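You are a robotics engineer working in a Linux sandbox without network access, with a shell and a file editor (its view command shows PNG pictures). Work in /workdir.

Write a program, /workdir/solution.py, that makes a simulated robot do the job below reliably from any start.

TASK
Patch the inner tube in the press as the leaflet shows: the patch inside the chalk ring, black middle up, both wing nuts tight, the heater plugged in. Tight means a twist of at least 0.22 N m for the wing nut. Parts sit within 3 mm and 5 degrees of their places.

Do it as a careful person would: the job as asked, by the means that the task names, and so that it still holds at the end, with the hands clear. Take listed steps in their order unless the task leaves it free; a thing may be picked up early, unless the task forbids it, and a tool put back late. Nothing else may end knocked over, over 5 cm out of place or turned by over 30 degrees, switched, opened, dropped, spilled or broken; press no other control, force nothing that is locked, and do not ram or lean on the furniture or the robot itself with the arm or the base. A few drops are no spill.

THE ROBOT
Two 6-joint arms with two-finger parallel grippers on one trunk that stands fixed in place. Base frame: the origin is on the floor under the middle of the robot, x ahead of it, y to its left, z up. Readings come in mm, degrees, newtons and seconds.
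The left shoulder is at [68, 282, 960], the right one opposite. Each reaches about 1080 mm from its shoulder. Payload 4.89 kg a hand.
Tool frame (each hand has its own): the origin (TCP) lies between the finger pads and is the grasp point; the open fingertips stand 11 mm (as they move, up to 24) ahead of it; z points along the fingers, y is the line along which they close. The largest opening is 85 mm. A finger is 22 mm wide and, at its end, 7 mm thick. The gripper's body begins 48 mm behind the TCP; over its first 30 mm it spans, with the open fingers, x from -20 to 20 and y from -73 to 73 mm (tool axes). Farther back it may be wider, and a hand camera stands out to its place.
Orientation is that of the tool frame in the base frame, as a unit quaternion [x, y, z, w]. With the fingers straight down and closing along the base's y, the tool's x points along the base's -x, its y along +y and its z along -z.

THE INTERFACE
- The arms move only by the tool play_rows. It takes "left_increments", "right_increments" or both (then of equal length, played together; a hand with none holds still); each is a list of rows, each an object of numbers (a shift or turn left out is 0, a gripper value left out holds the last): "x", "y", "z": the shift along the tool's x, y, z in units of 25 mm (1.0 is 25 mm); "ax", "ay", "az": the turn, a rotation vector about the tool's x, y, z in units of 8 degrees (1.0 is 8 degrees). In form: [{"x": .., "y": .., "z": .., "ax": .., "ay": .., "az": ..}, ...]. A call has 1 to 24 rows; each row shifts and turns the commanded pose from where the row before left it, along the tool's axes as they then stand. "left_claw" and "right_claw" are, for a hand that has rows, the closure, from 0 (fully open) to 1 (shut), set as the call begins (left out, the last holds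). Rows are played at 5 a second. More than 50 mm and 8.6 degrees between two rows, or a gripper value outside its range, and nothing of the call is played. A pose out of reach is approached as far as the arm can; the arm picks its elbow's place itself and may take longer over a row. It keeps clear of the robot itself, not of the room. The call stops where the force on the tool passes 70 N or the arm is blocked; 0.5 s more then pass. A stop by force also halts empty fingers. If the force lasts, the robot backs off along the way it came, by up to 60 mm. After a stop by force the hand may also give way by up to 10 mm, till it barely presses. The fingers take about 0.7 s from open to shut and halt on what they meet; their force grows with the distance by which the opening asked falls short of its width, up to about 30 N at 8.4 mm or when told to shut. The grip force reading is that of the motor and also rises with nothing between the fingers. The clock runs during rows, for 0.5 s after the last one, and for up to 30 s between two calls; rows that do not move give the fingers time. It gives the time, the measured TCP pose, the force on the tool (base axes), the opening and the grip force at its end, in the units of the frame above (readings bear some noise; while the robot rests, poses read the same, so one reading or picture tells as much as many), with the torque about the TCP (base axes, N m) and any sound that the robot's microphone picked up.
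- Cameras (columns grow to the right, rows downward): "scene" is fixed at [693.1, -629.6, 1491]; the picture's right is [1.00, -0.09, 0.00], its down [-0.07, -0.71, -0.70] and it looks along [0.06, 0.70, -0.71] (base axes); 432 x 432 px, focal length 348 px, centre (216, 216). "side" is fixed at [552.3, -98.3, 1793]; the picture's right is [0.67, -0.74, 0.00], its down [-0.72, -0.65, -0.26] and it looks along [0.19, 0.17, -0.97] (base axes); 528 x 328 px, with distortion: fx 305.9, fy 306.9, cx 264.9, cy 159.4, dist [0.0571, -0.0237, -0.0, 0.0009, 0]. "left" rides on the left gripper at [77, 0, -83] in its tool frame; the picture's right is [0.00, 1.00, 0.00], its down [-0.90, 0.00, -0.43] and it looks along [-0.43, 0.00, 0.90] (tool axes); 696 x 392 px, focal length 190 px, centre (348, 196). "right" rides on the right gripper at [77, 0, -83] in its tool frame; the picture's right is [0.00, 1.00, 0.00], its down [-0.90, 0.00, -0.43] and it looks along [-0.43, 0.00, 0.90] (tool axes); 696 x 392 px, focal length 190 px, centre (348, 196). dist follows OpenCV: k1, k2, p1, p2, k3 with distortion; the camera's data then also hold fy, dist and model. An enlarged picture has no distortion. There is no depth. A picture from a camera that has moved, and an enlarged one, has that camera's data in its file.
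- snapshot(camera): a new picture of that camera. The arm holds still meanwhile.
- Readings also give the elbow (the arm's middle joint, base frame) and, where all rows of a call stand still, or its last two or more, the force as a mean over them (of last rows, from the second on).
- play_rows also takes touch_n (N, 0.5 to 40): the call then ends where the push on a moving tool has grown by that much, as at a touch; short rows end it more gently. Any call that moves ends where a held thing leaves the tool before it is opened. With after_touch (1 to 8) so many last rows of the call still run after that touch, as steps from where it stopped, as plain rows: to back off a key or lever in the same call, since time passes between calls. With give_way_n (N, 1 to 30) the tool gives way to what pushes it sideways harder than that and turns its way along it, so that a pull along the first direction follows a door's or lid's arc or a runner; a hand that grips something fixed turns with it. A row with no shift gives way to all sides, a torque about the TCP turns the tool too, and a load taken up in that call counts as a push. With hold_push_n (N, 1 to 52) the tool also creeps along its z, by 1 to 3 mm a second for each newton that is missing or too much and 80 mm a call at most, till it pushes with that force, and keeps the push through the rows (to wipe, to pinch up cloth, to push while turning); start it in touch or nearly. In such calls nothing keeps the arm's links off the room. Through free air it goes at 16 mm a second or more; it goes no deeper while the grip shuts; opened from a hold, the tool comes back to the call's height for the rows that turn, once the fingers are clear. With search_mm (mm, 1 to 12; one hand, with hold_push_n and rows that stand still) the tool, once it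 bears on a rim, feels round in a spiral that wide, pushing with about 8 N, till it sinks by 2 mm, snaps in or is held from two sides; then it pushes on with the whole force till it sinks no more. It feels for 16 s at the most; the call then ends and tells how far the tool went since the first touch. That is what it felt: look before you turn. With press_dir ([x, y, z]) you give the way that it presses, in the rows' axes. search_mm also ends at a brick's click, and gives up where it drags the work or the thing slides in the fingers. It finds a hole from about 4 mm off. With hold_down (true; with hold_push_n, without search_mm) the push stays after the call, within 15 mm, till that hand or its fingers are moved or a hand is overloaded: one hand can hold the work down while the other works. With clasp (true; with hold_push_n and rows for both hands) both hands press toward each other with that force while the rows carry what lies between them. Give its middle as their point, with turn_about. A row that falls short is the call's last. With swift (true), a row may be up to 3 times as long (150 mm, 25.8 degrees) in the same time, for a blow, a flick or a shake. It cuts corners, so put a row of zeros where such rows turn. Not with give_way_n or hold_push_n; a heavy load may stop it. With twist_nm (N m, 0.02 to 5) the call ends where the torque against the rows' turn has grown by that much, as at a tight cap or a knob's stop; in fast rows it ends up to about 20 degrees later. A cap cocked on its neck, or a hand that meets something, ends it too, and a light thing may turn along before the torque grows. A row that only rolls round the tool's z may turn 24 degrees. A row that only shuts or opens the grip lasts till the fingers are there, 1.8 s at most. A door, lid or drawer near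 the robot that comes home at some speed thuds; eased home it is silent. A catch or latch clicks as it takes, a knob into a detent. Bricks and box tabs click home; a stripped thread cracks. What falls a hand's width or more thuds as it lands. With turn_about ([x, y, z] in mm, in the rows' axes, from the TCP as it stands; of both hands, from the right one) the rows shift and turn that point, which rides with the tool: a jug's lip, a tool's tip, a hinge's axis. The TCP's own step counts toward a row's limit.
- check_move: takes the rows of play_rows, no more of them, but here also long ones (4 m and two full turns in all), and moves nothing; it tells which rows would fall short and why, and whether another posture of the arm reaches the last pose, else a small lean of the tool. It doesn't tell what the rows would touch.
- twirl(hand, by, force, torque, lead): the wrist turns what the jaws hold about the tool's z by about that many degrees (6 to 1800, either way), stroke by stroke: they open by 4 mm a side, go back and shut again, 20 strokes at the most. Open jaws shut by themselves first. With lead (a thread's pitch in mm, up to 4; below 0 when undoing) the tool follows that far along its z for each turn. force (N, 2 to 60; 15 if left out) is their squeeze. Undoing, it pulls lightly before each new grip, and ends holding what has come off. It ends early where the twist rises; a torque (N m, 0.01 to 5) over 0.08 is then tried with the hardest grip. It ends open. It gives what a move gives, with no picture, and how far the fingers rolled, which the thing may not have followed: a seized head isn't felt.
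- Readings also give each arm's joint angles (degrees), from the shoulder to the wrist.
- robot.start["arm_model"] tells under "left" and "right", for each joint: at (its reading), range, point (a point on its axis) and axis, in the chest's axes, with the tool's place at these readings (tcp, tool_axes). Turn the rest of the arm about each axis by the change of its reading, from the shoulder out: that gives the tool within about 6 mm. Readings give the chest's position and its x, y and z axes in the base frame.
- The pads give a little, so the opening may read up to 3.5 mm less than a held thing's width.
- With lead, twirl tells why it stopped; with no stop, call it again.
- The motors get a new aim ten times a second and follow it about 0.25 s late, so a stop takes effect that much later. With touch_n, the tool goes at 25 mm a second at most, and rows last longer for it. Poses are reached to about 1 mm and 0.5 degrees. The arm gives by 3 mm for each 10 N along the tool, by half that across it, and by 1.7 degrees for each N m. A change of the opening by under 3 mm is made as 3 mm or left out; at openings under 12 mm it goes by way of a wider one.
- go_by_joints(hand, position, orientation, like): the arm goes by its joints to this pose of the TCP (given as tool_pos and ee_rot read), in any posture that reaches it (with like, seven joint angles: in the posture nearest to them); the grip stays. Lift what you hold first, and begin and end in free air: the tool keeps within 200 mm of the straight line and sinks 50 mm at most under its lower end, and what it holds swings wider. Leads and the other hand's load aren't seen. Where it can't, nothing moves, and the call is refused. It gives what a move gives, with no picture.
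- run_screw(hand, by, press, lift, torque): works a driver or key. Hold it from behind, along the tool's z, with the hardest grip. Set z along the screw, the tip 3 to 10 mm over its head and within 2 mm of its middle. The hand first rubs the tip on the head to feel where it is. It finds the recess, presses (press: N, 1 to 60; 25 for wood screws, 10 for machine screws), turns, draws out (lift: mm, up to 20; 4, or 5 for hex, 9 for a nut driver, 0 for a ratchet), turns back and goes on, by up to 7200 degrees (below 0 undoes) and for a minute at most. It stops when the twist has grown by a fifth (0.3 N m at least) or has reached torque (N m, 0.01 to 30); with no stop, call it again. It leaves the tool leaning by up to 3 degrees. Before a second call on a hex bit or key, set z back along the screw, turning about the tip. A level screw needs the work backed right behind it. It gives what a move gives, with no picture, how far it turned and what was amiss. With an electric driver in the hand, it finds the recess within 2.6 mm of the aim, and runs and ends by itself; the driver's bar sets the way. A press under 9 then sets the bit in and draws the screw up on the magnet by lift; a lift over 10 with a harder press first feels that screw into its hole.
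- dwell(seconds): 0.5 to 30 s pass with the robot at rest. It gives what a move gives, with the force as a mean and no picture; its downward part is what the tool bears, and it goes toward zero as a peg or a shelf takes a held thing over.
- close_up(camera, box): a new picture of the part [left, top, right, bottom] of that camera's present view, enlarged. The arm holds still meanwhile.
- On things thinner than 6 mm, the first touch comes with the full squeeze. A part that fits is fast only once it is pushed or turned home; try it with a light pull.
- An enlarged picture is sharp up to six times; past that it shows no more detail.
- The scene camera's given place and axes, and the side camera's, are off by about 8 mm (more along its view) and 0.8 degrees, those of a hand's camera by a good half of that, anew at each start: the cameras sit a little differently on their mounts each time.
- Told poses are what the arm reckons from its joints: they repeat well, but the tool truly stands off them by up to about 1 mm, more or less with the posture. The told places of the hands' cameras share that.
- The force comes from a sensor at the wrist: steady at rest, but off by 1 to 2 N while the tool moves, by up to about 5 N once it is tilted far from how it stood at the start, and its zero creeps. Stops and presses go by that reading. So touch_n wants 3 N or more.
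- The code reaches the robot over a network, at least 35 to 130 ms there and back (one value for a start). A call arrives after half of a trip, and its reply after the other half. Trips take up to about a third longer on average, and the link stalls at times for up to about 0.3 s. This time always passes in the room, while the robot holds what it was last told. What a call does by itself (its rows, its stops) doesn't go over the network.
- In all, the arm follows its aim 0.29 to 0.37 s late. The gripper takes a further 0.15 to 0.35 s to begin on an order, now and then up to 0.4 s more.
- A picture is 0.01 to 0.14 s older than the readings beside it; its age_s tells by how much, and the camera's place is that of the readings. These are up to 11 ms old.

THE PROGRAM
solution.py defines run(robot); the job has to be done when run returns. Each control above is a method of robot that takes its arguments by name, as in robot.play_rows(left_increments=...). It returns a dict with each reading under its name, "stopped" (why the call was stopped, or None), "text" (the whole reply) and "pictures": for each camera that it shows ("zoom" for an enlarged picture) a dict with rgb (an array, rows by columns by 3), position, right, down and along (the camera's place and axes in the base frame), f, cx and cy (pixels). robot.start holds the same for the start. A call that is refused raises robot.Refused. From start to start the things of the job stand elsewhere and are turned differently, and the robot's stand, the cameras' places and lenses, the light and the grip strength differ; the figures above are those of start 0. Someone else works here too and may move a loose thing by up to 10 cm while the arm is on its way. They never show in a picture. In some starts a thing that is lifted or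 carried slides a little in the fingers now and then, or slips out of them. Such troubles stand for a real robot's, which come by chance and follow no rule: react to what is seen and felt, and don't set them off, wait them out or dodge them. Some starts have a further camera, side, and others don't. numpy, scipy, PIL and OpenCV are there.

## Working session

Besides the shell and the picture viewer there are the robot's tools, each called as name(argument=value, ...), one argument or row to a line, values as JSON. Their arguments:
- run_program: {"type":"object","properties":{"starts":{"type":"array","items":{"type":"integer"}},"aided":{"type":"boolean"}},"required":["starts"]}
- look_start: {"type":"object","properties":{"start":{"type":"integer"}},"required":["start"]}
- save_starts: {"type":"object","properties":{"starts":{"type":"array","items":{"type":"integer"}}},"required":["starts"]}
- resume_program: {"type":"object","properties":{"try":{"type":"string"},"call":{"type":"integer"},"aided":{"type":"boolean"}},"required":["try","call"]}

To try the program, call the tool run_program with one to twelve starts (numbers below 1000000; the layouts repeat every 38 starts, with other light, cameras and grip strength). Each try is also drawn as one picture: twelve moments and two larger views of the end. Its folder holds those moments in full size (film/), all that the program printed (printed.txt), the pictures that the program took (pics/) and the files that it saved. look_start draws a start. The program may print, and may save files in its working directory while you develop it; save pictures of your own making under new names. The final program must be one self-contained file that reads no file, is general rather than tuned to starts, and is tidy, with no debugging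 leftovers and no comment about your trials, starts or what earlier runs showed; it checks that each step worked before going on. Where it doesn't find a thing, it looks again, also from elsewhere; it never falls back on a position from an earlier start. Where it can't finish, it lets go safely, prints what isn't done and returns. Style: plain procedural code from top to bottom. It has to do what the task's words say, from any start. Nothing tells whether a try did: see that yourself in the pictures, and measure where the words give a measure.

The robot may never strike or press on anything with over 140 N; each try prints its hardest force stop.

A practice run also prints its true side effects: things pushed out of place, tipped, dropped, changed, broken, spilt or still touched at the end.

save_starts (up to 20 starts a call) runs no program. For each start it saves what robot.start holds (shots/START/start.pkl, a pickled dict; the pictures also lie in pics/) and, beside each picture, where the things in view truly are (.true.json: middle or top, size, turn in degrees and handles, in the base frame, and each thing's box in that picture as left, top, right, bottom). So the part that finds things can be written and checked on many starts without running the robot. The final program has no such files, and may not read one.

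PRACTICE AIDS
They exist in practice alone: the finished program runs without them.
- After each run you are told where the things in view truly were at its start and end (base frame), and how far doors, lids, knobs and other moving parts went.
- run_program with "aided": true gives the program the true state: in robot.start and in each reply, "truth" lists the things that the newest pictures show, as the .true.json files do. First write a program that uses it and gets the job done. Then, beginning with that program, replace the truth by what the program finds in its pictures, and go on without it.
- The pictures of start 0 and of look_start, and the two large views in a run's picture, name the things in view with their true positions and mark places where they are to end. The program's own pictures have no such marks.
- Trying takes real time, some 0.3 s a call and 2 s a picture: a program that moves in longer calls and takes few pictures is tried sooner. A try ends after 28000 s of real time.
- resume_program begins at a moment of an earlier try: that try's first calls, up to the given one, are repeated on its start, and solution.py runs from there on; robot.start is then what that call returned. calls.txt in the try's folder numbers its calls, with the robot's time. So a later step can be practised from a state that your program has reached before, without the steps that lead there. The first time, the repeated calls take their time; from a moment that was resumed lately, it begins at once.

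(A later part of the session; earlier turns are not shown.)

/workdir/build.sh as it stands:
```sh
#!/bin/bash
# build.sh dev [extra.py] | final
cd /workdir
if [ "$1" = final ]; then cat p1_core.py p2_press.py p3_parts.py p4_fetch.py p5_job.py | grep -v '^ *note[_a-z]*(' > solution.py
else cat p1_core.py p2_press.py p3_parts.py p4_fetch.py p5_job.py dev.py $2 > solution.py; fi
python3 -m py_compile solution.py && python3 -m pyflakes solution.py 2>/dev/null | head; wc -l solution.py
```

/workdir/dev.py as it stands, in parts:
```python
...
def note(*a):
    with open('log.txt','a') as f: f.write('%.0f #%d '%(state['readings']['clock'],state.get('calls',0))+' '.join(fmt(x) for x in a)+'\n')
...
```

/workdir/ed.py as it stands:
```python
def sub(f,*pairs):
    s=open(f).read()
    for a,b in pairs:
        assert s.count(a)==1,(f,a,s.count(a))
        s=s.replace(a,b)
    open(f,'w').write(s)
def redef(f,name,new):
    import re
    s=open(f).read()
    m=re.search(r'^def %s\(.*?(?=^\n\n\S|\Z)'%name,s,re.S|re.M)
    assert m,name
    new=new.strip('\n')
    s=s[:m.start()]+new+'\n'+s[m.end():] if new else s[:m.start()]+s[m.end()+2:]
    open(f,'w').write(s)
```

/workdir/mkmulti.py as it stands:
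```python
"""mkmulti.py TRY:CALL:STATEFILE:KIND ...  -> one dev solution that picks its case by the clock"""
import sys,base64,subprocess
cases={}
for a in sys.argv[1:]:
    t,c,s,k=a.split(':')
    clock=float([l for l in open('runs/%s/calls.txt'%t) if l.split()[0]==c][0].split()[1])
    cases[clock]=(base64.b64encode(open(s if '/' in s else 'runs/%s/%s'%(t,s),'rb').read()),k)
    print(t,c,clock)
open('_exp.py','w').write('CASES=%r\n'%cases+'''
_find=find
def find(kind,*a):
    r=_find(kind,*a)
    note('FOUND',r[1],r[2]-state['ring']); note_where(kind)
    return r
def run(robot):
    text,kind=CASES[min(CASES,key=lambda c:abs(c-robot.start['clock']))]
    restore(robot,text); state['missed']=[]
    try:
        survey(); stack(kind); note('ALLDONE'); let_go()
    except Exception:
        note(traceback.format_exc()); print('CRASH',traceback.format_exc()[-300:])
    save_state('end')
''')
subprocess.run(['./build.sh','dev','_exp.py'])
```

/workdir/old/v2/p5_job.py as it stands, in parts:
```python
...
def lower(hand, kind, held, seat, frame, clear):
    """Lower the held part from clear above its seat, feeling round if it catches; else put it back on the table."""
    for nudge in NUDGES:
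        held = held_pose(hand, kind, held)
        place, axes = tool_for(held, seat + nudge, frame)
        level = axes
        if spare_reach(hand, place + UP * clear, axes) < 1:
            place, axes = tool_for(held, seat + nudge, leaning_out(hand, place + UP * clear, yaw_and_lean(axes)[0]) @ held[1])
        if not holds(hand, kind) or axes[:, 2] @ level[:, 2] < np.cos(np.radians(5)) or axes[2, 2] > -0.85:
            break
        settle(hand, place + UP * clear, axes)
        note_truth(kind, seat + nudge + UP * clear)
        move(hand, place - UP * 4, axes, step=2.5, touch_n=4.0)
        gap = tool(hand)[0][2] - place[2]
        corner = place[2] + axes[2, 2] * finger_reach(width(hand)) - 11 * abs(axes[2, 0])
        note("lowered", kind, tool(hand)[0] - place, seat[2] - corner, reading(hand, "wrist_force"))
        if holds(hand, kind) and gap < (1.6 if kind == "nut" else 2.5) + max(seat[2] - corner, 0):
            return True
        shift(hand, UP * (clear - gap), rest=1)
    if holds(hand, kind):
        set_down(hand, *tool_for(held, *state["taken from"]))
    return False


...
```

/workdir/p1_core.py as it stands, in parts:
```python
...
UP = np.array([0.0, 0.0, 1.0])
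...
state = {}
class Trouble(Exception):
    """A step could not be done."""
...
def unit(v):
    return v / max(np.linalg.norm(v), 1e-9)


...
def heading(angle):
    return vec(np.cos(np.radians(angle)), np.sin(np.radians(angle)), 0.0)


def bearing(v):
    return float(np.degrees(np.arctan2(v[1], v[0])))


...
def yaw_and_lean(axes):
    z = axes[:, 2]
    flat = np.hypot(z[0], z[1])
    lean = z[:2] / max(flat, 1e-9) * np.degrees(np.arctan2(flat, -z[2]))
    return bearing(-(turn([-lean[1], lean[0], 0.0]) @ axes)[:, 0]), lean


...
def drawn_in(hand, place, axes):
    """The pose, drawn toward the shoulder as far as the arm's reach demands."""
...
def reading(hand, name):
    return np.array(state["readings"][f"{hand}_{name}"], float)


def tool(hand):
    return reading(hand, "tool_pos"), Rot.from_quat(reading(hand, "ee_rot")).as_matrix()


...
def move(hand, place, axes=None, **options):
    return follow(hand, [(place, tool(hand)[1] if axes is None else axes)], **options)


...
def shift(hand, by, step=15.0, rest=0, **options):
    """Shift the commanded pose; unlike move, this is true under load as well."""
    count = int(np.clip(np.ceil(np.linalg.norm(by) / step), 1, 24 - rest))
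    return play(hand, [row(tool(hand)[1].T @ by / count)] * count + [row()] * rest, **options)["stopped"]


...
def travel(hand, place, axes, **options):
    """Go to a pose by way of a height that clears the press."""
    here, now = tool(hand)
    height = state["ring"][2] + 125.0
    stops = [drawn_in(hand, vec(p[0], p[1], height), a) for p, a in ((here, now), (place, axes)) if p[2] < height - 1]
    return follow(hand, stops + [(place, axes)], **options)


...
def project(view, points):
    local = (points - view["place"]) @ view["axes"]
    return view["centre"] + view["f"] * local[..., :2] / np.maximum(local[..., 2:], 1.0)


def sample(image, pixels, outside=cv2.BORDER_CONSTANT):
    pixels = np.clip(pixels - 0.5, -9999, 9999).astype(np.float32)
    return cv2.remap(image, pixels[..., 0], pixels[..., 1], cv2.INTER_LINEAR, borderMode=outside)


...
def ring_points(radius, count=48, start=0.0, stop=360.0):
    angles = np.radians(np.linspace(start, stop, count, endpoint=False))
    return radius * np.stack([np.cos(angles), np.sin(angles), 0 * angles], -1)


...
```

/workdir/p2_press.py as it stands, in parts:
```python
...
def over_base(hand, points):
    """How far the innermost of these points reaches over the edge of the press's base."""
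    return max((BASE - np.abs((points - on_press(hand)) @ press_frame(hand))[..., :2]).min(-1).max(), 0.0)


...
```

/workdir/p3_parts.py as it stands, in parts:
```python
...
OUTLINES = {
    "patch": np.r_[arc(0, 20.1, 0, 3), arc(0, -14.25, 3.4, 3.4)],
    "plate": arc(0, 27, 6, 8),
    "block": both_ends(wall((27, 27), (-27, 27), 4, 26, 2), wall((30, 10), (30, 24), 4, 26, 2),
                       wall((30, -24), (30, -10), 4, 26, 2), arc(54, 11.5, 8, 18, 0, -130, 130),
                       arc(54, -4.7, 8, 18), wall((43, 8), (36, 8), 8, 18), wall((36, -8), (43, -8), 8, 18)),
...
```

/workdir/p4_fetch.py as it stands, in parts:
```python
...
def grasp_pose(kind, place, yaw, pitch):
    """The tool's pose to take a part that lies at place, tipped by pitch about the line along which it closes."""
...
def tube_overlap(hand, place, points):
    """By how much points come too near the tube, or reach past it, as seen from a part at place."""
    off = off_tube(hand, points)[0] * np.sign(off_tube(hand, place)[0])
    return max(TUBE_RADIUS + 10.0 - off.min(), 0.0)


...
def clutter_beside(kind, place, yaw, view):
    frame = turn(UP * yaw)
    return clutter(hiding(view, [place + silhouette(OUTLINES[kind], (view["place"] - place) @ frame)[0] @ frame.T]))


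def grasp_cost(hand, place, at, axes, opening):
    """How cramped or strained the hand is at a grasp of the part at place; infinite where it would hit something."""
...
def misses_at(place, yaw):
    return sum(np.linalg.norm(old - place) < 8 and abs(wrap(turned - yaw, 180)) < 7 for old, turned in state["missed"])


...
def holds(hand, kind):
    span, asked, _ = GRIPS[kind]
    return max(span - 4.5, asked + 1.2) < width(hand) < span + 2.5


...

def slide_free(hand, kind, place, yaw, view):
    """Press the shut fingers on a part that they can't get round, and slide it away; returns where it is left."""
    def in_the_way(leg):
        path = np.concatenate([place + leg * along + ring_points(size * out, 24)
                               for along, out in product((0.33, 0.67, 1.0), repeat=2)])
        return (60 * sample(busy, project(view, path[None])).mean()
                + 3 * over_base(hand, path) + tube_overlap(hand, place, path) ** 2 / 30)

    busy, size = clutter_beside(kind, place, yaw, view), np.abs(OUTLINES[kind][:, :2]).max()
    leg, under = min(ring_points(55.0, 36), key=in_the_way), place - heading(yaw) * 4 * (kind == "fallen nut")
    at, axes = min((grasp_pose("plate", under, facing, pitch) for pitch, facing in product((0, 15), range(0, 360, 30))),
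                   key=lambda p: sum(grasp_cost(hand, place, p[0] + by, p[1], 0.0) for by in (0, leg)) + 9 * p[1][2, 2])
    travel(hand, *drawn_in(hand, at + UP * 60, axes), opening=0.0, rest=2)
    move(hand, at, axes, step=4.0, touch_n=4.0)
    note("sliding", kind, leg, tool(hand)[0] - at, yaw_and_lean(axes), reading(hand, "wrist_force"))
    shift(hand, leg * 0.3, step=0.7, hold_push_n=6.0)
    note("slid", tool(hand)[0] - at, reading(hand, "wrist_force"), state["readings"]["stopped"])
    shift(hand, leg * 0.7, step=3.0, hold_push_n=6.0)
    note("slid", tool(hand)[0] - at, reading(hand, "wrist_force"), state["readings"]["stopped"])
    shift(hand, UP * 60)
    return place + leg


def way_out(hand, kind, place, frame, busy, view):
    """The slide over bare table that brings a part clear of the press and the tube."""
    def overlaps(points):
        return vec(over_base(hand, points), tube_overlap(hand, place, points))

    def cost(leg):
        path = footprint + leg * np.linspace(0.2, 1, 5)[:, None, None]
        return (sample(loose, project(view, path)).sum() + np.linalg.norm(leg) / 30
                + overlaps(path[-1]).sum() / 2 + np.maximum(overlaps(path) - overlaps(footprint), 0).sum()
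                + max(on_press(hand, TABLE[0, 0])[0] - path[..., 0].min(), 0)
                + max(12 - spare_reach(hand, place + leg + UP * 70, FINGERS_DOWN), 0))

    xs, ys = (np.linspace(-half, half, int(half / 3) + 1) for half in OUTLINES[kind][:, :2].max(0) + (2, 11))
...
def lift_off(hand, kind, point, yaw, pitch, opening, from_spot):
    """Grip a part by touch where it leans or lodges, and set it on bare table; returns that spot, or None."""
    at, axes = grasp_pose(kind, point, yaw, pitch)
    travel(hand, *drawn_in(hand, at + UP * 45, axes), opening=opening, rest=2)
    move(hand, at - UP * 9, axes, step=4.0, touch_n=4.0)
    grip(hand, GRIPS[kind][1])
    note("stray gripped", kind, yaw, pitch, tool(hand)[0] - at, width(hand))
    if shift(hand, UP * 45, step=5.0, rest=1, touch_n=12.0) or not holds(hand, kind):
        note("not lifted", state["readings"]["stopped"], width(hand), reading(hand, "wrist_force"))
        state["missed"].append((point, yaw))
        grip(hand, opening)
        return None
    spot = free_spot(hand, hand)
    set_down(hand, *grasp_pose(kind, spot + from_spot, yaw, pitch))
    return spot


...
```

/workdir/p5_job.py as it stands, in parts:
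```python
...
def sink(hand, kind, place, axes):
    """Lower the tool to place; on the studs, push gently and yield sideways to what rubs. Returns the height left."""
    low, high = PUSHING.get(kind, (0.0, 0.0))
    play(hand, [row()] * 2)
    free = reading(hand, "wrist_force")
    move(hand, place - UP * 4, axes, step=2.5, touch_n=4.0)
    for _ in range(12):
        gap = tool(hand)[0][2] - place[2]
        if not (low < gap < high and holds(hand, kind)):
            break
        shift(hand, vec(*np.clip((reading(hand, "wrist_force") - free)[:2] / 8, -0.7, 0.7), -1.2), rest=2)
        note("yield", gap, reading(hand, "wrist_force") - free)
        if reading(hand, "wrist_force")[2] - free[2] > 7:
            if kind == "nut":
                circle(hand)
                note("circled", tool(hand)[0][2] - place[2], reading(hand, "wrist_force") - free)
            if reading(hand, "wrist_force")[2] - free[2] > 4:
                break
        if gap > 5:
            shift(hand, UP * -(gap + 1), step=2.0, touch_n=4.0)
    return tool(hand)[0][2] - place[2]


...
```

View /workdir/m1.png

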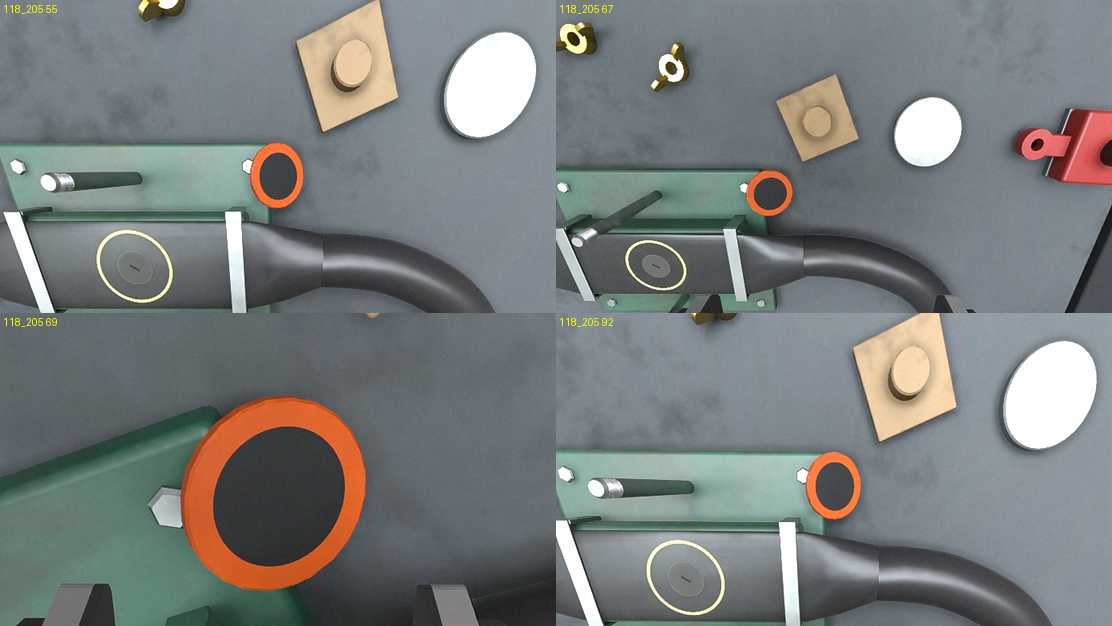

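```bash
cd /workdir && python3 - <<'E'
import glob,re,numpy as np
out={}
for f in sorted(glob.glob('runs/*/log.txt')):
    L=open(f).read().split('\n'); ring=None; kind=None; at=None
    for i,l in enumerate(L):
        m=re.search(r'calibrate right \(.*?\) \[(.*?)\]',l)
        if m: ring=np.array(m.group(1).split(),float)[6:9]
        m=re.search(r'hover ([a-z ]+?) [\d.]+ \[(.*?)\]',l)
        if m: kind=m.group(1); at=np.array(m.group(2).split(),float); t0=float(l.split()[0])
        m=re.search(r'stopped in row (\d+).*left the tool.*?\[(.*?)\]',l)
        if m and ring is not None and at is not None:
            p=np.array(m.group(2).split(),float)
            out.setdefault(kind,[]).append((int(np.linalg.norm((p-at)[:2])),int(np.linalg.norm((p-ring)[:2])),int(p[2]-ring[2]),int(m.group(1))))
for k,v in out.items(): print(k,len(v),sorted(v,key=lambda x:x[1]))
print(len(glob.glob('runs/*/log.txt')))
E
```

```text
patch 14 [(62, 0, 38, 1), (1, 0, 24, 9), (161, 25, 36, 11), (160, 26, 37, 11), (119, 50, 125, 9), (123, 62, 37, 10), (122, 74, 126, 8), (132, 78, 36, 11), (123, 83, 36, 10), (12, 114, 35, 6), (62, 140, 124, 5), (0, 149, 27, 3), (0, 165, 39, 3), (32, 186, 57, 6)]
bar 32 [(338, 0, 90, 13), (229, 43, 125, 10), (240, 128, 125, 5), (0, 143, 38, 3), (0, 161, 38, 3), (0, 163, 39, 3), (0, 164, 39, 3), (0, 165, 38, 3), (1, 167, 38, 3), (88, 169, 40, 7), (88, 170, 40, 7), (0, 176, 39, 3), (0, 183, 39, 3), (1, 184, 38, 3), (1, 185, 38, 3), (1, 186, 38, 3), (1, 187, 37, 3), (0, 187, 40, 3), (0, 191, 39, 3), (29, 203, 32, 3), (100, 234, 38, 8), (21, 234, 40, 5), (48, 239, 39, 6), (36, 251, 40, 5), (27, 252, 39, 5), (39, 264, 39, 5), (50, 267, 39, 6), (31, 282, 40, 5), (29, 303, 39, 5), (18, 303, 40, 4), (29, 324, 40, 5), (705, 842, -781, 7)]
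fallen nut 3 [(214, 102, 125, 7), (5, 171, 125, 9), (197, 217, 124, 9)]
nut 11 [(69, 100, 125, 7), (48, 114, 124, 8), (0, 126, 42, 3), (0, 136, 42, 3), (29, 169, 42, 5), (34, 171, 109, 4), (27, 171, 115, 4), (36, 172, 42, 5), (166, 191, 42, 11), (52, 193, 42, 6), (249, 285, 123, 17)]
plate 11 [(310, 0, 39, 15), (110, 10, 125, 9), (103, 72, 40, 11), (2, 107, 24, 3), (2, 107, 25, 3), (4, 108, 23, 3), (1, 136, 41, 1), (5, 147, 125, 5), (0, 151, 35, 3), (19, 210, 36, 5), (179, 294, 29, 17)]
block 14 [(126, 169, 41, 9), (128, 210, 41, 9), (92, 214, 40, 8), (71, 217, 41, 7), (61, 240, 42, 6), (48, 241, 40, 6), (58, 249, 40, 6), (49, 271, 40, 6), (38, 280, 41, 5), (32, 285, 41, 5), (28, 293, 41, 5), (43, 300, 41, 5), (36, 304, 42, 5), (64, 314, 41, 6)]
305
```

```bash
cd /workdir && python3 - <<'E'
import glob,re,numpy as np
for f in sorted(glob.glob('runs/*/log.txt')):
    L=open(f).read().split('\n'); last=None; pend=None; res=[]
    for l in L:
        m=re.search(r'FOUND (.*?patch) \[(.*?)\]',l)
        if m:
            p=np.array(m.group(2).split(),float)
            if pend is not None: res.append('%s leg %s moved %s'%(pend[0].round().astype(int),pend[1][:2].round().astype(int),(p-pend[0])[:2].round().astype(int))); pend=None
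            last=p
        m=re.search(r'sliding patch \[(.*?)\]',l)
        if m and last is not None: pend=(last,np.array(m.group(1).split(),float))
    if res: print(f,len(res),res[:3])
E
cat x_drop6.py; sed -n '/^def orange_disc/,/^def /p;/^def over_base/,/^def /p;/^def off_tube/,/^def /p' p2_press.py p3_parts.py
```

```text
runs/083_start173/log.txt 7 ['[-163  116  -40] leg [-28  48] moved [-7  4]', '[-166  122  -40] leg [ 0 55] moved [-4  1]', '[-166  129  -40] leg [ 0 55] moved [-7  2]']
runs/083_start182/log.txt 1 ['[-65 118 -40] leg [19 52] moved [19 51]']
runs/084_start167/log.txt 1 ['[-37 110 -39] leg [-28  48] moved [-22  42]']
runs/084_start169/log.txt 1 ['[-62 -91 -22] leg [  0 -55] moved [ 0 -4]']
runs/084_start179/log.txt 4 ['[-23  71  -1] leg [-19  52] moved [-12  32]', '[-35 103 -24] leg [-52  19] moved [-29  15]', '[-52 104 -28] leg [-52  19] moved [ 2 11]']
runs/084_start182/log.txt 11 ['[-55  94 -24] leg [10 54] moved [1 5]', '[-54  99 -20] leg [ 0 55] moved [2 2]', '[-52 101 -19] leg [ 0 55] moved [-1  1]']
runs/106_start174/log.txt 1 ['[-66 106 -21] leg [-54  10] moved [-48  12]']
runs/106_start179/log.txt 4 ['[-50 107 -21] leg [-54  10] moved [4 2]', '[-47 109 -41] leg [-55   0] moved [-48   0]', '[-46 106 -35] leg [-52  19] moved [-1  4]']
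runs/118_start205/log.txt 10 ['[-53  95 -33] leg [ 0 55] moved [ 1 -1]', '[-51  96 -39] leg [ 0 55] moved [-1 -1]', '[-53  96 -39] leg [ 0 55] moved [0 0]']

import random
random.seed(os.urandom(8))
LEFT=dict(patch=2,plate=1,block=3)
_fetch=fetch
def fetch(kind,*a,**k):
    state['kind']=kind
    return _fetch(kind,*a,**k)
_find=find
def find(kind,*a):
    r=_find(kind,*a); note('FOUND',kind,r[2]-state['ring']); note_where(kind); return r
_carry=carry
def carry(hand,place,axes):
    kind=state['kind']
    if LEFT.get(kind,0)<=0: return _carry(hand,place,axes)
    LEFT[kind]-=1
    global follow
    _follow=follow
    def fake(hand,poses,**o):
        rows=rows_through(hand,poses,25.0)
        k=random.randint(max(3,len(rows)-9),max(3,len(rows)-3))
        for f in range(0,k-1,24): play(hand,rows[f:min(f+24,k-1)])
        w=width(hand); play(hand,rows[k-1:k]+[row()]*5,w+10)
        note('DROP',kind,tool(hand)[0]-state['ring']); grip(hand,GRIPS[kind][1]); note_where(kind); note_state()
        return 'left the tool'
    follow=fake
    try: return _carry(hand,place,axes)
    finally: follow=_follow

def run(robot):
    begin(robot)
    try:
        find_press()
        for step in ("patch","plate","block"):
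            note('STEP',step); stack(step); state["done"].append(step)
        note('ALLDONE')
    except Exception: note_crash()
    let_go()
    save_state('end')
def off_tube(hand, points):
    """How far points lie outside the tube's middle line, and the way outward there."""
    local = (points - on_press(hand))[..., :2]
    out = local - np.clip(local, *TUBE_CORE)
    distance = np.linalg.norm(out, axis=-1)
    return distance - TUBE_BEND, out @ np.eye(2, 3) / np.maximum(distance, 1.0)[..., None]


def over_base(hand, points):
def over_base(hand, points):
    """How far the innermost of these points reaches over the edge of the press's base."""
    return max((BASE - np.abs((points - on_press(hand)) @ press_frame(hand))[..., :2]).min(-1).max(), 0.0)


def survey(offset=(0.0, 0.0)):
def orange_disc(view, near):
    """The patch by its colour, however it leans: its middle, the bearing of its slope and its breadth; or None."""
    grain, diameter = 0.5, 2 * OUTLINES["patch"][:, 0].max()
    image, points = top_view(view, near, 160, grain)
    orange = cv2.GaussianBlur(paint("patch", image), (0, 0), 1.0)
    mask = (orange > max(0.55 * orange.max(), 0.33)).astype(np.uint8)
    for edge in cv2.findContours(mask, cv2.RETR_EXTERNAL, cv2.CHAIN_APPROX_NONE)[0]:
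        m = cv2.moments(cv2.convexHull(edge))
        spread, ways = np.linalg.eigh(vec([m["mu02"], m["mu11"]], [m["mu11"], m["mu20"]]) / max(m["m00"], 1))
        breadth, length = 4 * grain * np.sqrt(np.abs(spread))
        if 34 < length < 56 and breadth > 10:
            ray = points[0, 0] + vec(m["m01"], m["m10"], 0) * grain / m["m00"] - view["place"]
            return view["place"] + ray * diameter / length, bearing(ways[:, 0]), breadth * diameter / length
    return None


def silhouette(outline, eye):
```

```bash
cd /workdir && python3 - <<'E'
from ed import *
redef('p4_fetch.py','slide_free','''def slide_free(hand, kind, place, yaw, view):
    """Slide a part that the fingers can't get round with their shut tips; returns where it is left.

    They press on its top, but push the patch by its rim if there is room, since rubber clings to the table.
    """
    def in_the_way(leg, behind):
        path = np.concatenate([place + leg * along + ring_points(size * out, 24)
                               for along, out in product((0.33, 0.67, 1.0), repeat=2)])
        tips = middle - unit(leg) * behind + ring_points(10.0, 12)
        landing = sample(busy, project(view, tips[None])).mean() * (over_base(hand, tips) == 0)
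        return (60 * (sample(busy, project(view, path[None])).mean() + landing) + 30 * misses_at(place + leg, behind)
                + 3 * over_base(hand, path) + tube_overlap(hand, place, path) ** 2 / 30 - 1.5 * behind)

    busy, size = clutter_beside(kind, place, yaw, view), np.abs(OUTLINES[kind][:, :2]).max()
    middle, options = place - heading(yaw) * 4 * (kind == "fallen nut"), []
    for leg, behind in product(ring_points(55.0, 36), (0, 34) if kind == "patch" else (0,)):
        hindered = in_the_way(leg, behind)
        for facing, pitch in product(range(0, 360, 90), (0, 15)):
            at, axes = grasp_pose("plate", middle - unit(leg) * behind - UP * 3, bearing(leg) + facing, pitch)
            cramped = sum(grasp_cost(hand, place, at + by + UP * 6, axes, 0.0) for by in (0, leg))
            options.append((hindered + cramped + pitch / 15, leg, behind, at, axes))
    cost, leg, behind, at, axes = min(options, key=lambda option: option[0])
    if cost == np.inf:
        raise Trouble(f"the {kind} lies where the hand has no room")
    state["missed"].append((place + leg, behind))
    travel(hand, *drawn_in(hand, at + UP * 60, axes), opening=0.0, rest=2)
    move(hand, at, axes, step=2.5, touch_n=4.0)
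    note("sliding", kind, leg, behind, cost, tool(hand)[0] - at, yaw_and_lean(axes), reading(hand, "wrist_force"))
    shift(hand, leg * 0.3, step=0.7, hold_push_n=6.0)
    note("slid", tool(hand)[0] - at, reading(hand, "wrist_force"), state["readings"]["stopped"])
    shift(hand, leg * 0.7, step=2.0, hold_push_n=6.0)
    note("slid", tool(hand)[0] - at, reading(hand, "wrist_force"), state["readings"]["stopped"])
    shift(hand, UP * 60)
    return place + leg
''')
sub('p4_fetch.py',
 ('    if shift(hand, UP * 45, step=5.0, rest=1, touch_n=12.0) or not holds(hand, kind):','    shift(hand, UP * 5, rest=1)\n    if shift(hand, UP * 40, step=5.0, rest=1, touch_n=12.0) or not holds(hand, kind):'))
E
sed -n 236,250p runs/118_start202/log.txt | cut -c1-260; grep -n "#142 stopped" runs/118_start20/log.txt; sed -n 139,143p runs/118_start20/calls.txt
```

```text
845 #492 likely plug [959.2 -135.4 740.4]
845 #492 likely plug [944.2 -166.9 740.4]
852 #494 inspect right ((0.64 plug [837.9 -197.2 740.7] 69.50) (0.53 plug [831.3 -200.7 740.7] 159.20))
852 #494 FOUND plug [97.7 -81.8 -39.7]
852 #494 grasp plug ((14.31 204 -55 32.18 0) (14.42 196 -45 30.22 0) (15.65 204 -45 32.18 0))
863 #497 stopped touch [841.5 -199.6 787.5] [0.80 0.20 0.50]
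863 #497 sliding plug [0.00 55.0 0.00] [0.51 -0.64 23.0] (150.00 [-13.0 7.5]) [0.80 0.20 0.50]
868 #498 slid [-0.99 17.0 17.5] [0.30 -0.90 6.1] None
870 #499 slid [-0.29 23.2 18.0] [2.10 0.20 6.0] stopped in row 4 (right hand): the force on the tool passed its limit at 70 N (the readings are from after the stop); the commanded pose is now the measured one
871 #500 likely plug [935.2 -252.4 740.4]
871 #500 likely plug [932.2 -213.4 740.7]
871 #500 likely plug [959.2 -135.4 740.4]
871 #500 likely plug [944.2 -166.9 740.4]
879 #503 inspect right ((0.63 plug [828.4 -173.2 740.7] 72.15) (0.57 plug [822.1 -176.3 740.7] 161.05))
879 #503 FOUND plug [88.2 -57.7 -39.7]
88:200 #142 stopped stopped in row 5 (right hand): the force on the tool passed its limit at 70 N (the reading [740.7 -66.7 859.4] [0.20 0.20 0.70]
139 197.8 s snapshot
140 197.9 s snapshot
141 199.0 s play_rows
142 200.5 s play_rows
143 201.2 s play_rows
```

```bash
cd /workdir && python3 - <<'E'
from ed import *
redef('p4_fetch.py','slide_free','''def slide_free(hand, kind, place, yaw, view):
    """Slide a part that the fingers can't get round with their shut tips; returns where it is left.

    They press on its top, but push the patch by its rim if there is room, since rubber clings to the table.
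    """
    def in_the_way(tips, leg):
        path = np.concatenate([place + leg * along + ring_points(size * out, 24)
                               for along, out in product((0.33, 0.67, 1.0), repeat=2)])
        prints = tips + ring_points(10.0, 12)
        landing = sample(busy, project(view, prints[None])).mean() * (over_base(hand, prints) == 0)
        return (60 * (sample(busy, project(view, path[None])).mean() + landing) + 30 * misses_at(tips, bearing(leg))
                + 3 * over_base(hand, path) + tube_overlap(hand, place, path) ** 2 / 30)

    busy, size = clutter_beside(kind, place, yaw, view), np.abs(OUTLINES[kind][:, :2]).max()
    options = []
    for leg, behind in product(ring_points(55.0, 36), (0, 34) if kind == "patch" else (0,)):
        tips = place - heading(yaw) * 4 * (kind == "fallen nut") - unit(leg) * behind
        hindered = in_the_way(tips, leg) - 1.5 * behind
        for facing, pitch in product(range(0, 360, 90), (0, 15)):
            at, axes = grasp_pose("plate", tips, bearing(leg) + facing, pitch)
            cramped = sum(grasp_cost(hand, place, at + by, axes, 0.0) for by in (0, leg))
            options.append((hindered + cramped + pitch / 15, tips, leg, at, axes))
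    cost, tips, leg, at, axes = min(options, key=lambda option: option[0])
    if cost == np.inf:
        raise Trouble(f"the {kind} lies where the hand has no room")
    state["missed"].append((tips, bearing(leg)))
    travel(hand, *drawn_in(hand, at + UP * 60, axes), opening=0.0, rest=2)
    move(hand, at, axes, step=2.5, touch_n=4.0)
    note("sliding", kind, leg, tips - place, cost, tool(hand)[0] - at, yaw_and_lean(axes), reading(hand, "wrist_force"))
    shift(hand, leg * 0.3, step=0.7, hold_push_n=6.0)
    note("slid", tool(hand)[0] - at, reading(hand, "wrist_force"), state["readings"]["stopped"])
    shift(hand, leg * 0.7, step=2.0, hold_push_n=6.0)
    note("slid", tool(hand)[0] - at, reading(hand, "wrist_force"), state["readings"]["stopped"])
    shift(hand, UP * 60)
    return place + leg
''')
sub('p5_job.py',
 ('    move(hand, place - UP * 4, axes, step=2.5, touch_n=4.0)\n','    if holds(hand, kind):\n        move(hand, place - UP * 4, axes, step=2.5, touch_n=4.0)\n'))
E
grep -n "FOUND" runs/084_start182/log.txt | sed -n 1,6p; grep -n FOUND runs/106_start179/log.txt | head -8;  grep -n FOUND runs/083_start173/log.txt | head -6; ls runs/084_start182/*.pkl runs/106_start179/*.pkl runs/083_start173/*.pkl runs/118_start205/*.pkl | grep state
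```

```text
11:66 #35 FOUND patch [-99.6 121.1 -20.3]
26:96 #59 FOUND patch [-55.1 94.1 -24.1]
39:127 #73 FOUND patch [-54.2 99.2 -20.3]
52:152 #87 FOUND patch [-51.9 100.9 -19.0]
65:178 #101 FOUND patch [-52.6 101.8 -20.0]
78:204 #115 FOUND patch [-52.9 102.0 -19.2]
12:64 #35 FOUND patch [-85.5 165.6 -20.6]
28:88 #57 FOUND patch [-49.1 107.1 -20.6]
40:104 #71 FOUND patch [-49.6 107.4 -20.6]
52:122 #87 FOUND patch [-50.1 107.3 -20.6]
69:156 #103 FOUND patch [-46.4 109.8 -40.6]
81:179 #118 FOUND patch [-46.1 109.5 -40.6]
93:201 #132 FOUND patch [-46.6 109.2 -40.6]
110:235 #148 FOUND patch [-94.4 109.2 -40.6]
12:67 #35 FOUND patch [-155.0 98.0 -19.8]
28:93 #57 FOUND patch [-162.9 117.2 -39.8]
38:104 #63 FOUND patch [-162.3 115.6 -39.8]
48:116 #69 FOUND patch [-163.2 115.7 -39.8]
59:132 #77 FOUND patch [-170.5 119.3 -19.8]
71:149 #91 FOUND patch [-170.5 118.4 -19.8]
runs/083_start173/state_50.pkl
runs/083_start173/state_end.pkl
runs/084_start182/state_261.pkl
runs/084_start182/state_301.pkl
runs/084_start182/state_394.pkl
runs/084_start182/state_50.pkl
runs/084_start182/state_end.pkl
runs/106_start179/state_163.pkl
runs/106_start179/state_323.pkl
runs/106_start179/state_405.pkl
runs/106_start179/state_426.pkl
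runs/106_start179/state_448.pkl
runs/106_start179/state_50.pkl
runs/106_start179/state_end.pkl
runs/118_start205/state_end.pkl
```

```bash
cd /workdir; python3 mkmulti.py 118_start205:49:state_end.pkl:patch 084_start182:57:state_50.pkl:patch 106_start179:55:state_50.pkl:patch 083_start173:55:state_50.pkl:patch && cat >> solution.py <<'E'
_lift_off=lift_off
N=[0]
def lift_off(*a):
    N[0]+=1
    return None if N[0]==1 else _lift_off(*a)
E
```

```text
1750 solution.py
118_start205 49 82.0
084_start182 57 90.1
106_start179 55 85.6
083_start173 55 89.6
```

resume_program(
  try="118_start205",
  call=49,
  aided=true,
)

```text
start 205: the program ran to its end; ended at 757 s after 424 calls; force stops 5, the hardest at 76 N; side effects: none; picture: runs/119_start205/film.png
truly, at the start (base frame, mm): rubber patch middle [677.0, 23.0, 761.0], turned -68.0 degrees; round mould plate middle [686.0, 110.0, 744.0], turned -91.0 degrees; heater block middle [696.0, 246.0, 762.0], turned -3.0 degrees; clamp bar middle [715.0, -394.0, 745.0], turned -70.0 degrees; wing nut middle [624.0, -145.0, 750.0], turned 112.0 degrees; wing nut middle [641.0, -81.0, 750.0], turned 138.0 degrees; heater plug middle [909.0, -248.0, 749.0], turned 88.0 degrees; patch rest middle [677.0, 23.0, 750.0], turned -68.0 degrees
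truly, at the end (base frame, mm): rubber patch middle [791.0, -115.0, 781.0], turned -55.0 degrees; round mould plate middle [686.0, 110.0, 744.0], turned -91.0 degrees; heater block middle [696.0, 246.0, 762.0], turned -3.0 degrees; clamp bar middle [715.0, -394.0, 745.0], turned -70.0 degrees; wing nut middle [624.0, -145.0, 750.0], turned 112.0 degrees; wing nut middle [641.0, -81.0, 750.0], turned 138.0 degrees; heater plug middle [909.0, -248.0, 749.0], turned 88.0 degrees; blue lead middle [679.0, 411.0, 743.0]; orange lead middle [679.0, 509.0, 743.0]; blue plug middle [776.0, 434.0, 746.0], turned -90.0 degrees
```

resume_program(
  try="084_start182",
  call=57,
  aided=true,
)

```text
start 182: the program ran to its end; ended at 956 s after 413 calls; force stops 2, the hardest at 75 N; side effects: none; picture: runs/120_start182/film.png
truly, at the start (base frame, mm): rubber patch middle [741.0, 56.0, 761.0], turned -62.0 degrees; round mould plate middle [701.0, 93.0, 744.0], turned 140.0 degrees; heater block middle [733.0, 194.0, 762.0], turned 92.0 degrees; clamp bar middle [802.0, -321.0, 745.0], turned 114.0 degrees; wing nut middle [713.0, -161.0, 750.0], turned 164.0 degrees; wing nut middle [669.0, 111.0, 750.0], turned -95.0 degrees; heater plug middle [997.0, -200.0, 749.0], turned 83.0 degrees; patch rest middle [741.0, 56.0, 750.0], turned -62.0 degrees
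truly, at the end (base frame, mm): 
CRASH , place, yaw, view = find(kind, wanted, near)
                                    ~~~~^^^^^^^^^^^^^^^^^^^^
  File "solution.py", line 1740, in find
    r=_find(kind,*a)
  File "solution.py", line 795, in find
    raise Trouble(f"the {kind} was not found")
<run_path>.Trouble: the patch was not found
```

resume_program(
  try="106_start179",
  call=55,
  aided=true,
)

```text
start 179: the program ran to its end; ended at 878 s after 469 calls; force stops 0; side effects: none; picture: runs/121_start179/film.png
truly, at the start (base frame, mm): rubber patch middle [655.0, 101.0, 761.0], turned -65.0 degrees; round mould plate middle [613.0, -55.0, 744.0], turned -23.0 degrees; heater block middle [624.0, 322.0, 762.0], turned 37.0 degrees; clamp bar middle [685.0, -374.0, 745.0], turned -89.0 degrees; wing nut middle [612.0, -201.0, 750.0], turned -34.0 degrees; wing nut middle [669.0, -274.0, 750.0], turned 71.0 degrees; heater plug middle [885.0, -194.0, 749.0], turned 91.0 degrees; patch rest middle [655.0, 101.0, 750.0], turned -65.0 degrees; heater lead middle [954.0, -200.0, 744.0]
truly, at the end (base frame, mm): rubber patch middle [704.0, 56.0, 741.0], turned -101.0 degrees; round mould plate middle [613.0, -55.0, 744.0], turned -23.0 degrees; heater block middle [624.0, 322.0, 762.0], turned 37.0 degrees; clamp bar middle [685.0, -374.0, 745.0], turned -89.0 degrees; wing nut middle [612.0, -201.0, 750.0], turned -34.0 degrees; wing nut middle [669.0, -274.0, 750.0], turned 71.0 degrees; heater plug middle [885.0, -194.0, 749.0], turned 91.0 degrees; patch rest middle [655.0, 101.0, 750.0], turned -65.0 degrees; punctured inner tube middle [953.0, -65.0, 760.0]; blue lead middle [629.0, 461.0, 743.0]; heater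 lead middle [954.0, -200.0, 744.0]; orange lead middle [629.0, 559.0, 743.0]; blue plug middle [726.0, 438.0, 746.0], turned -90.0 degrees; blue plug middle [726.0, 484.0, 746.0], turned -90.0 degrees; orange plug middle [726.0, 536.0, 746.0], turned -90.0 degrees; orange plug middle [726.0, 582.0, 746.0], turned -90.0 degrees
CRASH tack
    hand, held = fetch(kind, "right", UP * (SEATS[kind] + clear), near)
                 ~~~~~^^^^^^^^^^^^^^^^^^^^^^^^^^^^^^^^^^^^^^^^^^^^^^^^^
  File "solution.py", line 1237, in fetch
    raise Trouble(f"the {kind} could not be picked up")
<run_path>.Trouble: the patch could not be picked up
```

```bash
cd /workdir && for d in runs/119_* runs/120_* runs/121_*; do echo == $d; grep -E "FOUND|where|slid|gripped|stack|lifted|DONE|Trouble|limit" $d/log.txt | head -40 | cut -c1-170; done
```

```text
== runs/119_start205
97 #433 FOUND patch [-51.0 94.8 -39.3]
97 #435   where patch (((-55 95 -29) 29))
110 #444 gripped patch 54.50 [0.50] [-0.18 0.39 10.7] [-0.30 0.10 0.60]
114 #448 FOUND patch [-51.9 95.3 -39.3]
114 #450   where patch (((-55 95 -29) 29))
128 #459 gripped patch 47.60 [0.10] [-0.54 0.49 11.6] [-1.00 0.10 0.70]
134 #463 FOUND patch [-51.9 94.2 -39.3]
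134 #465   where patch (((-55 95 -29) 29))
146 #469 sliding patch [9.6 54.2 0.00] [-5.9 -33.5 0.00] -46.25 [0.90 -0.63 14.1] (-10.00 [14.8 -2.60]) [0.30 0.40 -0.30]
151 #470 slid [2.30 4.3 14.1] [-9.5 -32.6 6.9] None
154 #471 slid [2.80 5.8 14.5] [-1.20 -7.0 0.90] stopped in row 10 (right hand): the force on the tool passed its limit at 75 N (the readings are from after the stop); the
158 #474 FOUND patch [-51.8 92.8 -39.3]
158 #476   where patch (((-55 95 -29) 29))
170 #485 gripped patch 47.60 [0.50] [-0.05 -0.28 11.9] [-0.10 -0.40 1.00]
175 #489 FOUND patch [-51.8 94.9 -39.3]
175 #491   where patch (((-55 95 -29) 29))
189 #500 gripped patch 47.60 [0.60] [-0.10 0.45 11.9] [0.10 -0.70 1.00]
195 #504 FOUND patch [-50.9 95.7 -39.3]
195 #506   where patch (((-55 95 -29) 29))
205 #511 stray gripped patch 0 0 [0.59 -3.9 9.2] 38.80
208 #513 not lifted None 37.20 [0.10 -0.20 -0.40]
218 #516 sliding patch [18.8 51.7 0.00] [-11.6 -31.9 0.00] -42.63 [0.45 0.18 13.9] (-20.00 [14.1 -5.1]) [0.50 -0.10 0.40]
224 #517 slid [3.8 4.3 14.4] [-14.7 -30.6 6.0] None
226 #518 slid [4.1 5.8 14.7] [-5.0 -7.4 4.2] stopped in row 10 (right hand): the force on the tool passed its limit at 74 N (the readings are from after the stop); the co
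231 #521 FOUND patch [-52.4 92.8 -39.3]
231 #523   where patch (((-55 95 -29) 29))
244 #532 gripped patch 47.20 [0.30] [0.06 -0.14 12.0] [1.10 -0.30 0.10]
250 #536 FOUND patch [-51.6 95.3 -39.3]
250 #538   where patch (((-55 95 -29) 29))
262 #547 gripped patch 54.00 [0.00] [0.61 0.08 10.8] [0.30 0.00 0.70]
267 #551 FOUND patch [-51.6 94.7 -39.3]
267 #553   where patch (((-55 95 -29) 29))
277 #558 stray gripped patch 0 0 [0.15 -3.8 8.9] 38.80
280 #560 not lifted None 37.20 [0.40 0.30 -0.20]
290 #563 sliding patch [27.5 47.6 0.00] [-17.0 -29.4 0.00] -25.94 [0.82 0.14 13.7] (-30.00 [13.0 -7.5]) [0.20 -0.10 -0.10]
296 #564 slid [4.6 4.0 14.1] [-19.4 -30.6 6.8] None
298 #565 slid [6.7 7.7 13.6] [-6.5 -1.20 9.5] stopped in row 10 (right hand): the force on the tool passed its limit at 76 N (the readings are from after the stop); the c
309 #570 FOUND patch [-52.4 94.9 -39.3]
309 #572   where patch (((-55 97 -30) 27))
327 #582 gripped patch 47.20 [1.00] [0.19 0.57 15.0] [-1.20 -0.60 1.80]
== runs/120_start182
105 #58 FOUND stray patch [-56.8 94.3 -26.6]
105 #60   where patch (((-57 94 -28) 161))
117 #64 sliding patch [9.6 54.2 0.00] [-5.9 -33.5 0.00] -46.59 [0.45 -0.41 14.0] (-10.00 [14.8 -2.60]) [-0.10 0.10 1.00]
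122 #65 slid [3.5 4.0 13.9] [-10.1 -30.5 5.4] None
125 #66 slid [4.1 5.4 14.5] [-3.3 -5.1 1.90] stopped in row 10 (right hand): the force on the tool passed its limit at 75 N (the readings are from after the stop); the co
129 #69 FOUND stray patch [-58.9 96.8 -20.4]
129 #71   where patch (((-56 95 -29) 149))
139 #76 stray gripped patch 340 0 [-0.71 -4.6 6.6] 39.10
143 #78 not lifted None 37.10 [0.30 -0.10 -0.60]
152 #81 sliding patch [18.8 51.7 0.00] [-11.6 -31.9 0.00] -43.54 [0.56 -0.41 13.9] (-20.00 [14.1 -5.1]) [0.40 0.40 0.80]
158 #82 slid [4.1 4.3 13.8] [-12.5 -31.4 6.8] None
160 #83 slid [4.7 7.3 15.6] [-3.2 -0.20 3.9] stopped in row 9 (right hand): the force on the tool passed its limit at 73 N (the readings are from after the stop); the com
164 #86 FOUND stray patch [-57.3 97.2 -23.6]
164 #88   where patch (((-56 96 -29) 151))
174 #93 stray gripped patch 350 0 [-0.12 -0.46 10.2] 38.10
178 #95 not lifted None 37.10 [0.40 -0.10 -0.80]
188 #98 sliding patch [27.5 47.6 0.00] [-17.0 -29.4 0.00] -28.22 [0.26 0.31 13.5] (-30.00 [13.0 -7.5]) [0.50 -0.20 0.90]
193 #99 slid [8.5 13.7 14.6] [-2.70 -2.40 5.2] None
198 #100 slid [28.8 46.6 7.8] [-0.80 -1.40 3.5] None
209 #105 FOUND stray patch [-47.1 105.8 -30.3]
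209 #107   where patch (((-46 105 -32) 160))
223 #112 stray gripped patch 340 -15 [-0.08 0.20 8.5] 37.70
226 #114 not lifted None 37.10 [0.00 -0.20 0.70]
236 #117 sliding patch [9.6 54.2 0.00] [-5.9 -33.5 0.00] -18.02 [-0.42 0.26 16.9] (-10.00 [14.8 -2.60]) [1.10 -0.20 0.50]
242 #118 slid [4.8 15.0 13.9] [0.60 -3.6 5.5] None
246 #119 slid [14.3 51.7 4.4] [-1.00 -4.5 6.7] None
251 #122 FOUND patch [-40.9 131.0 -40.3]
251 #124   where patch ()
265 #133 gripped patch 54.40 [0.00] [-0.21 0.21 3.1] [-3.3 -1.00 5.5]
270 #137 FOUND patch [-40.4 130.7 -40.3]
270 #139   where patch ()
285 #148 gripped patch 54.40 [0.10] [-6.0 2.65 5.1] [-8.6 -2.40 9.6]
291 #152 FOUND patch [-40.6 130.8 -40.3]
291 #154   where patch ()
299 #159 stray gripped patch 330 0 [0.28 0.19 37.7] 37.10
303 #161 not lifted None 37.10 [0.40 0.40 -0.40]
313 #164 sliding patch [18.8 51.7 0.00] [-11.6 -31.9 0.00] -24.11 [0.04 0.02 5.3] (-20.00 [14.1 -5.1]) [0.60 1.10 0.70]
319 #165 slid [8.1 13.5 1.83] [-1.30 -3.2 5.4] None
323 #166 slid [20.4 49.8 3.0] [-1.30 -3.8 6.3] None
340 #172 FOUND stray patch [-21.9 173.1 -48.3]
== runs/121_start179
100 #58 FOUND patch [-43.7 107.8 -40.6]
100 #60   where patch (((-45 107 -32) 18))
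114 #69 gripped patch 47.30 [0.00] [-0.47 0.19 11.9] [0.60 0.90 1.50]
119 #73 FOUND patch [-43.8 107.5 -40.6]
119 #75   where patch (((-45 107 -32) 18))
133 #84 gripped patch 47.30 [0.80] [0.29 -0.23 11.8] [-0.60 -0.20 1.10]
138 #88 FOUND patch [-43.8 107.4 -40.6]
138 #90   where patch (((-45 107 -32) 18))
150 #94 sliding patch [18.8 51.7 0.00] [-11.6 -31.9 0.00] -3.48 [-0.09 -0.11 16.9] (-20.00 [14.1 -5.1]) [0.20 0.30 2.30]
155 #95 slid [6.0 14.8 13.8] [-0.60 -3.0 6.8] None
160 #96 slid [22.1 49.7 4.7] [-0.20 -2.30 5.4] None
171 #101 FOUND patch [-36.7 123.1 -40.6]
171 #103   where patch (((-36 123 -39) 0))
190 #112 gripped patch 37.20 [1.40] [-6.6 1.34 3.8] [-0.90 3.3 5.8]
197 #116 FOUND patch [-37.3 120.5 -40.6]
197 #118   where patch (((-36 121 -39) 0))
212 #127 gripped patch 46.80 [0.10] [-8.6 0.98 5.8] [-7.8 -0.90 12.3]
217 #131 FOUND patch [-37.4 120.6 -40.6]
217 #133   where patch (((-36 121 -39) 0))
226 #138 stray gripped patch 330 0 [-0.28 0.09 36.4] 36.70
230 #140 not lifted None 37.20 [0.10 0.10 0.20]
237 #143 sliding patch [-42.1 -35.4 0.00] [26.0 21.9 0.00] 28.08 [0.75 0.02 38.2] (-50.00 [9.6 -11.5]) [-0.60 0.40 2.50]
243 #144 slid [-11.5 -10.3 33.5] [0.40 5.8 4.5] None
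248 #145 slid [-37.5 -39.0 17.9] [-0.10 0.80 1.10] None
253 #148 FOUND patch [-37.4 120.4 -40.6]
253 #150   where patch (((-36 121 -39) 0))
269 #159 gripped patch 46.80 [0.10] [-14.4 0.34 5.5] [-3.9 -1.20 0.30]
275 #163 FOUND patch [-37.4 120.6 -40.6]
275 #165   where patch (((-36 121 -39) 0))
291 #174 gripped patch 46.80 [0.20] [-14.0 0.36 7.4] [-6.4 0.20 1.90]
297 #178 FOUND patch [-37.3 120.7 -40.6]
297 #180   where patch (((-36 121 -39) 0))
306 #185 stray gripped patch 320 0 [-0.39 -0.25 38.1] 36.70
310 #187 not lifted None 36.70 [-0.20 0.30 -0.10]
317 #190 sliding patch [-35.4 -42.1 0.00] [21.9 26.0 0.00] 48.99 [-0.32 0.42 36.1] (-40.00 [11.5 -9.6]) [0.10 0.40 2.30]
323 #191 slid [-9.4 -12.0 32.5] [0.90 3.9 4.5] None
328 #192 slid [-30.9 -45.3 15.9] [0.20 1.10 1.00] None
332 #195 FOUND patch [-37.1 120.5 -40.6]
332 #197   where patch (((-36 121 -39) 0))
349 #206 gripped patch 46.80 [0.00] [-14.9 0.50 6.0] [-6.9 0.10 1.90]
```

```bash
cd /workdir && cp final_v10.py solution.py; ls runs | tail -5; ls runs/121_start179 runs/121_start179/pics | head -20; grep -E "FOUND|where" runs/119_start205/log.txt | awk 'NR%2==0' | uniq -f2 | cut -c1-80 | head -20
```

```text
118_start205
118_start96
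119_start205
120_start182
121_start179
runs/121_start179:
calls.txt
film
film.png
fits.pkl
log.txt
pics
printed.txt
solution.py
state_end.pkl
views.pkl

runs/121_start179/pics:
069_scene.json
069_scene.png
071_zoom.json
071_zoom.png
075_zoom.json
075_zoom.png
079_zoom.json
97 #435   where patch (((-55 95 -29) 29))
309 #572   where patch (((-55 97 -30) 27))
531 #711   where patch (((-41 114 -39) 0))
618 #761   where patch (((-33 136 -39) 0))
645 #778   where patch (((-33 134 -39) 0))
668 #794   where patch (((-34 134 -39) 0))
704 #811   where patch (((-38 130 -39) 0))
726 #826   where patch (((-42 128 -39) 0))
```

```bash
cd /workdir && python3 - <<'E'
from ed import *
redef('p4_fetch.py','slide_free','''def slide_free(hand, kind, place, yaw, view):
    """Slide a part that the fingers can't get round with their shut tips; returns where it is left.

    They press on its top, or push it by its rim if it is the patch and leans on the press's base.
    """
    def in_the_way(leg):
        path = np.concatenate([place + leg * along + ring_points(size * out, 24)
                               for along, out in product((0.33, 0.67, 1.0), repeat=2)])
        return (60 * sample(busy, project(view, path[None])).mean()
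                + 3 * over_base(hand, path) + tube_overlap(hand, place, path) ** 2 / 30)

    busy, size = clutter_beside(kind, place, yaw, view), np.abs(OUTLINES[kind][:, :2]).max()
    options = []
    for leg in ring_points(55.0, 36):
        top, behind = place - heading(yaw) * 4 * (kind == "fallen nut"), place - unit(leg) * 32 + UP * 14
        tips, gain = (behind, 25) if kind == "patch" and over_base(hand, behind) > 12 else (top, 0)
        hindered = in_the_way(leg) + 20 * misses_at(tips, bearing(leg)) - gain
        for facing, pitch in product(range(0, 360, 90), (0, 15)):
            at, axes = grasp_pose("plate", tips, bearing(leg) + facing, pitch)
            cramped = sum(grasp_cost(hand, place, at + by, axes, 0.0) for by in (0, leg))
            options.append((hindered + cramped / 3 + pitch / 5, tips, leg, at, axes))
    cost, tips, leg, at, axes = min(options, key=lambda option: option[0])
    if cost == np.inf:
        raise Trouble(f"the {kind} lies where the hand has no room")
    state["missed"].append((tips, bearing(leg)))
    travel(hand, *drawn_in(hand, at + UP * 60, axes), opening=0.0, rest=2)
    move(hand, at, axes, step=2.5, touch_n=4.0)
    note("sliding", kind, leg, tips - place, cost, tool(hand)[0] - at, yaw_and_lean(axes), reading(hand, "wrist_force"))
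    for _ in range(11):
        shift(hand, leg / 11, step=1.0, hold_push_n=6.0)
        note("slid", tool(hand)[0] - at, reading(hand, "wrist_force"), state["readings"]["stopped"])
        if np.linalg.norm(reading(hand, "wrist_force")[:2]) > 12:  # caught, as on a bolt's head: step over it
            shift(hand, UP * 8, rest=2)
        if np.linalg.norm(reading(hand, "wrist_force")[:2]) > 12:
            break
    shift(hand, UP * 60)
    return place + leg
''')
E
python3 mkmulti.py 118_start205:49:state_end.pkl:patch 084_start182:57:state_50.pkl:patch 106_start179:55:state_50.pkl:patch 083_start173:55:state_50.pkl:patch && cat >> solution.py <<'E'
_find2=find
N=[0]
def find(*a):
    N[0]+=1
    if N[0]>12: raise Trouble('enough')
    return _find2(*a)
E
```

```text
1752 solution.py
118_start205 49 82.0
084_start182 57 90.1
106_start179 55 85.6
083_start173 55 89.6
```

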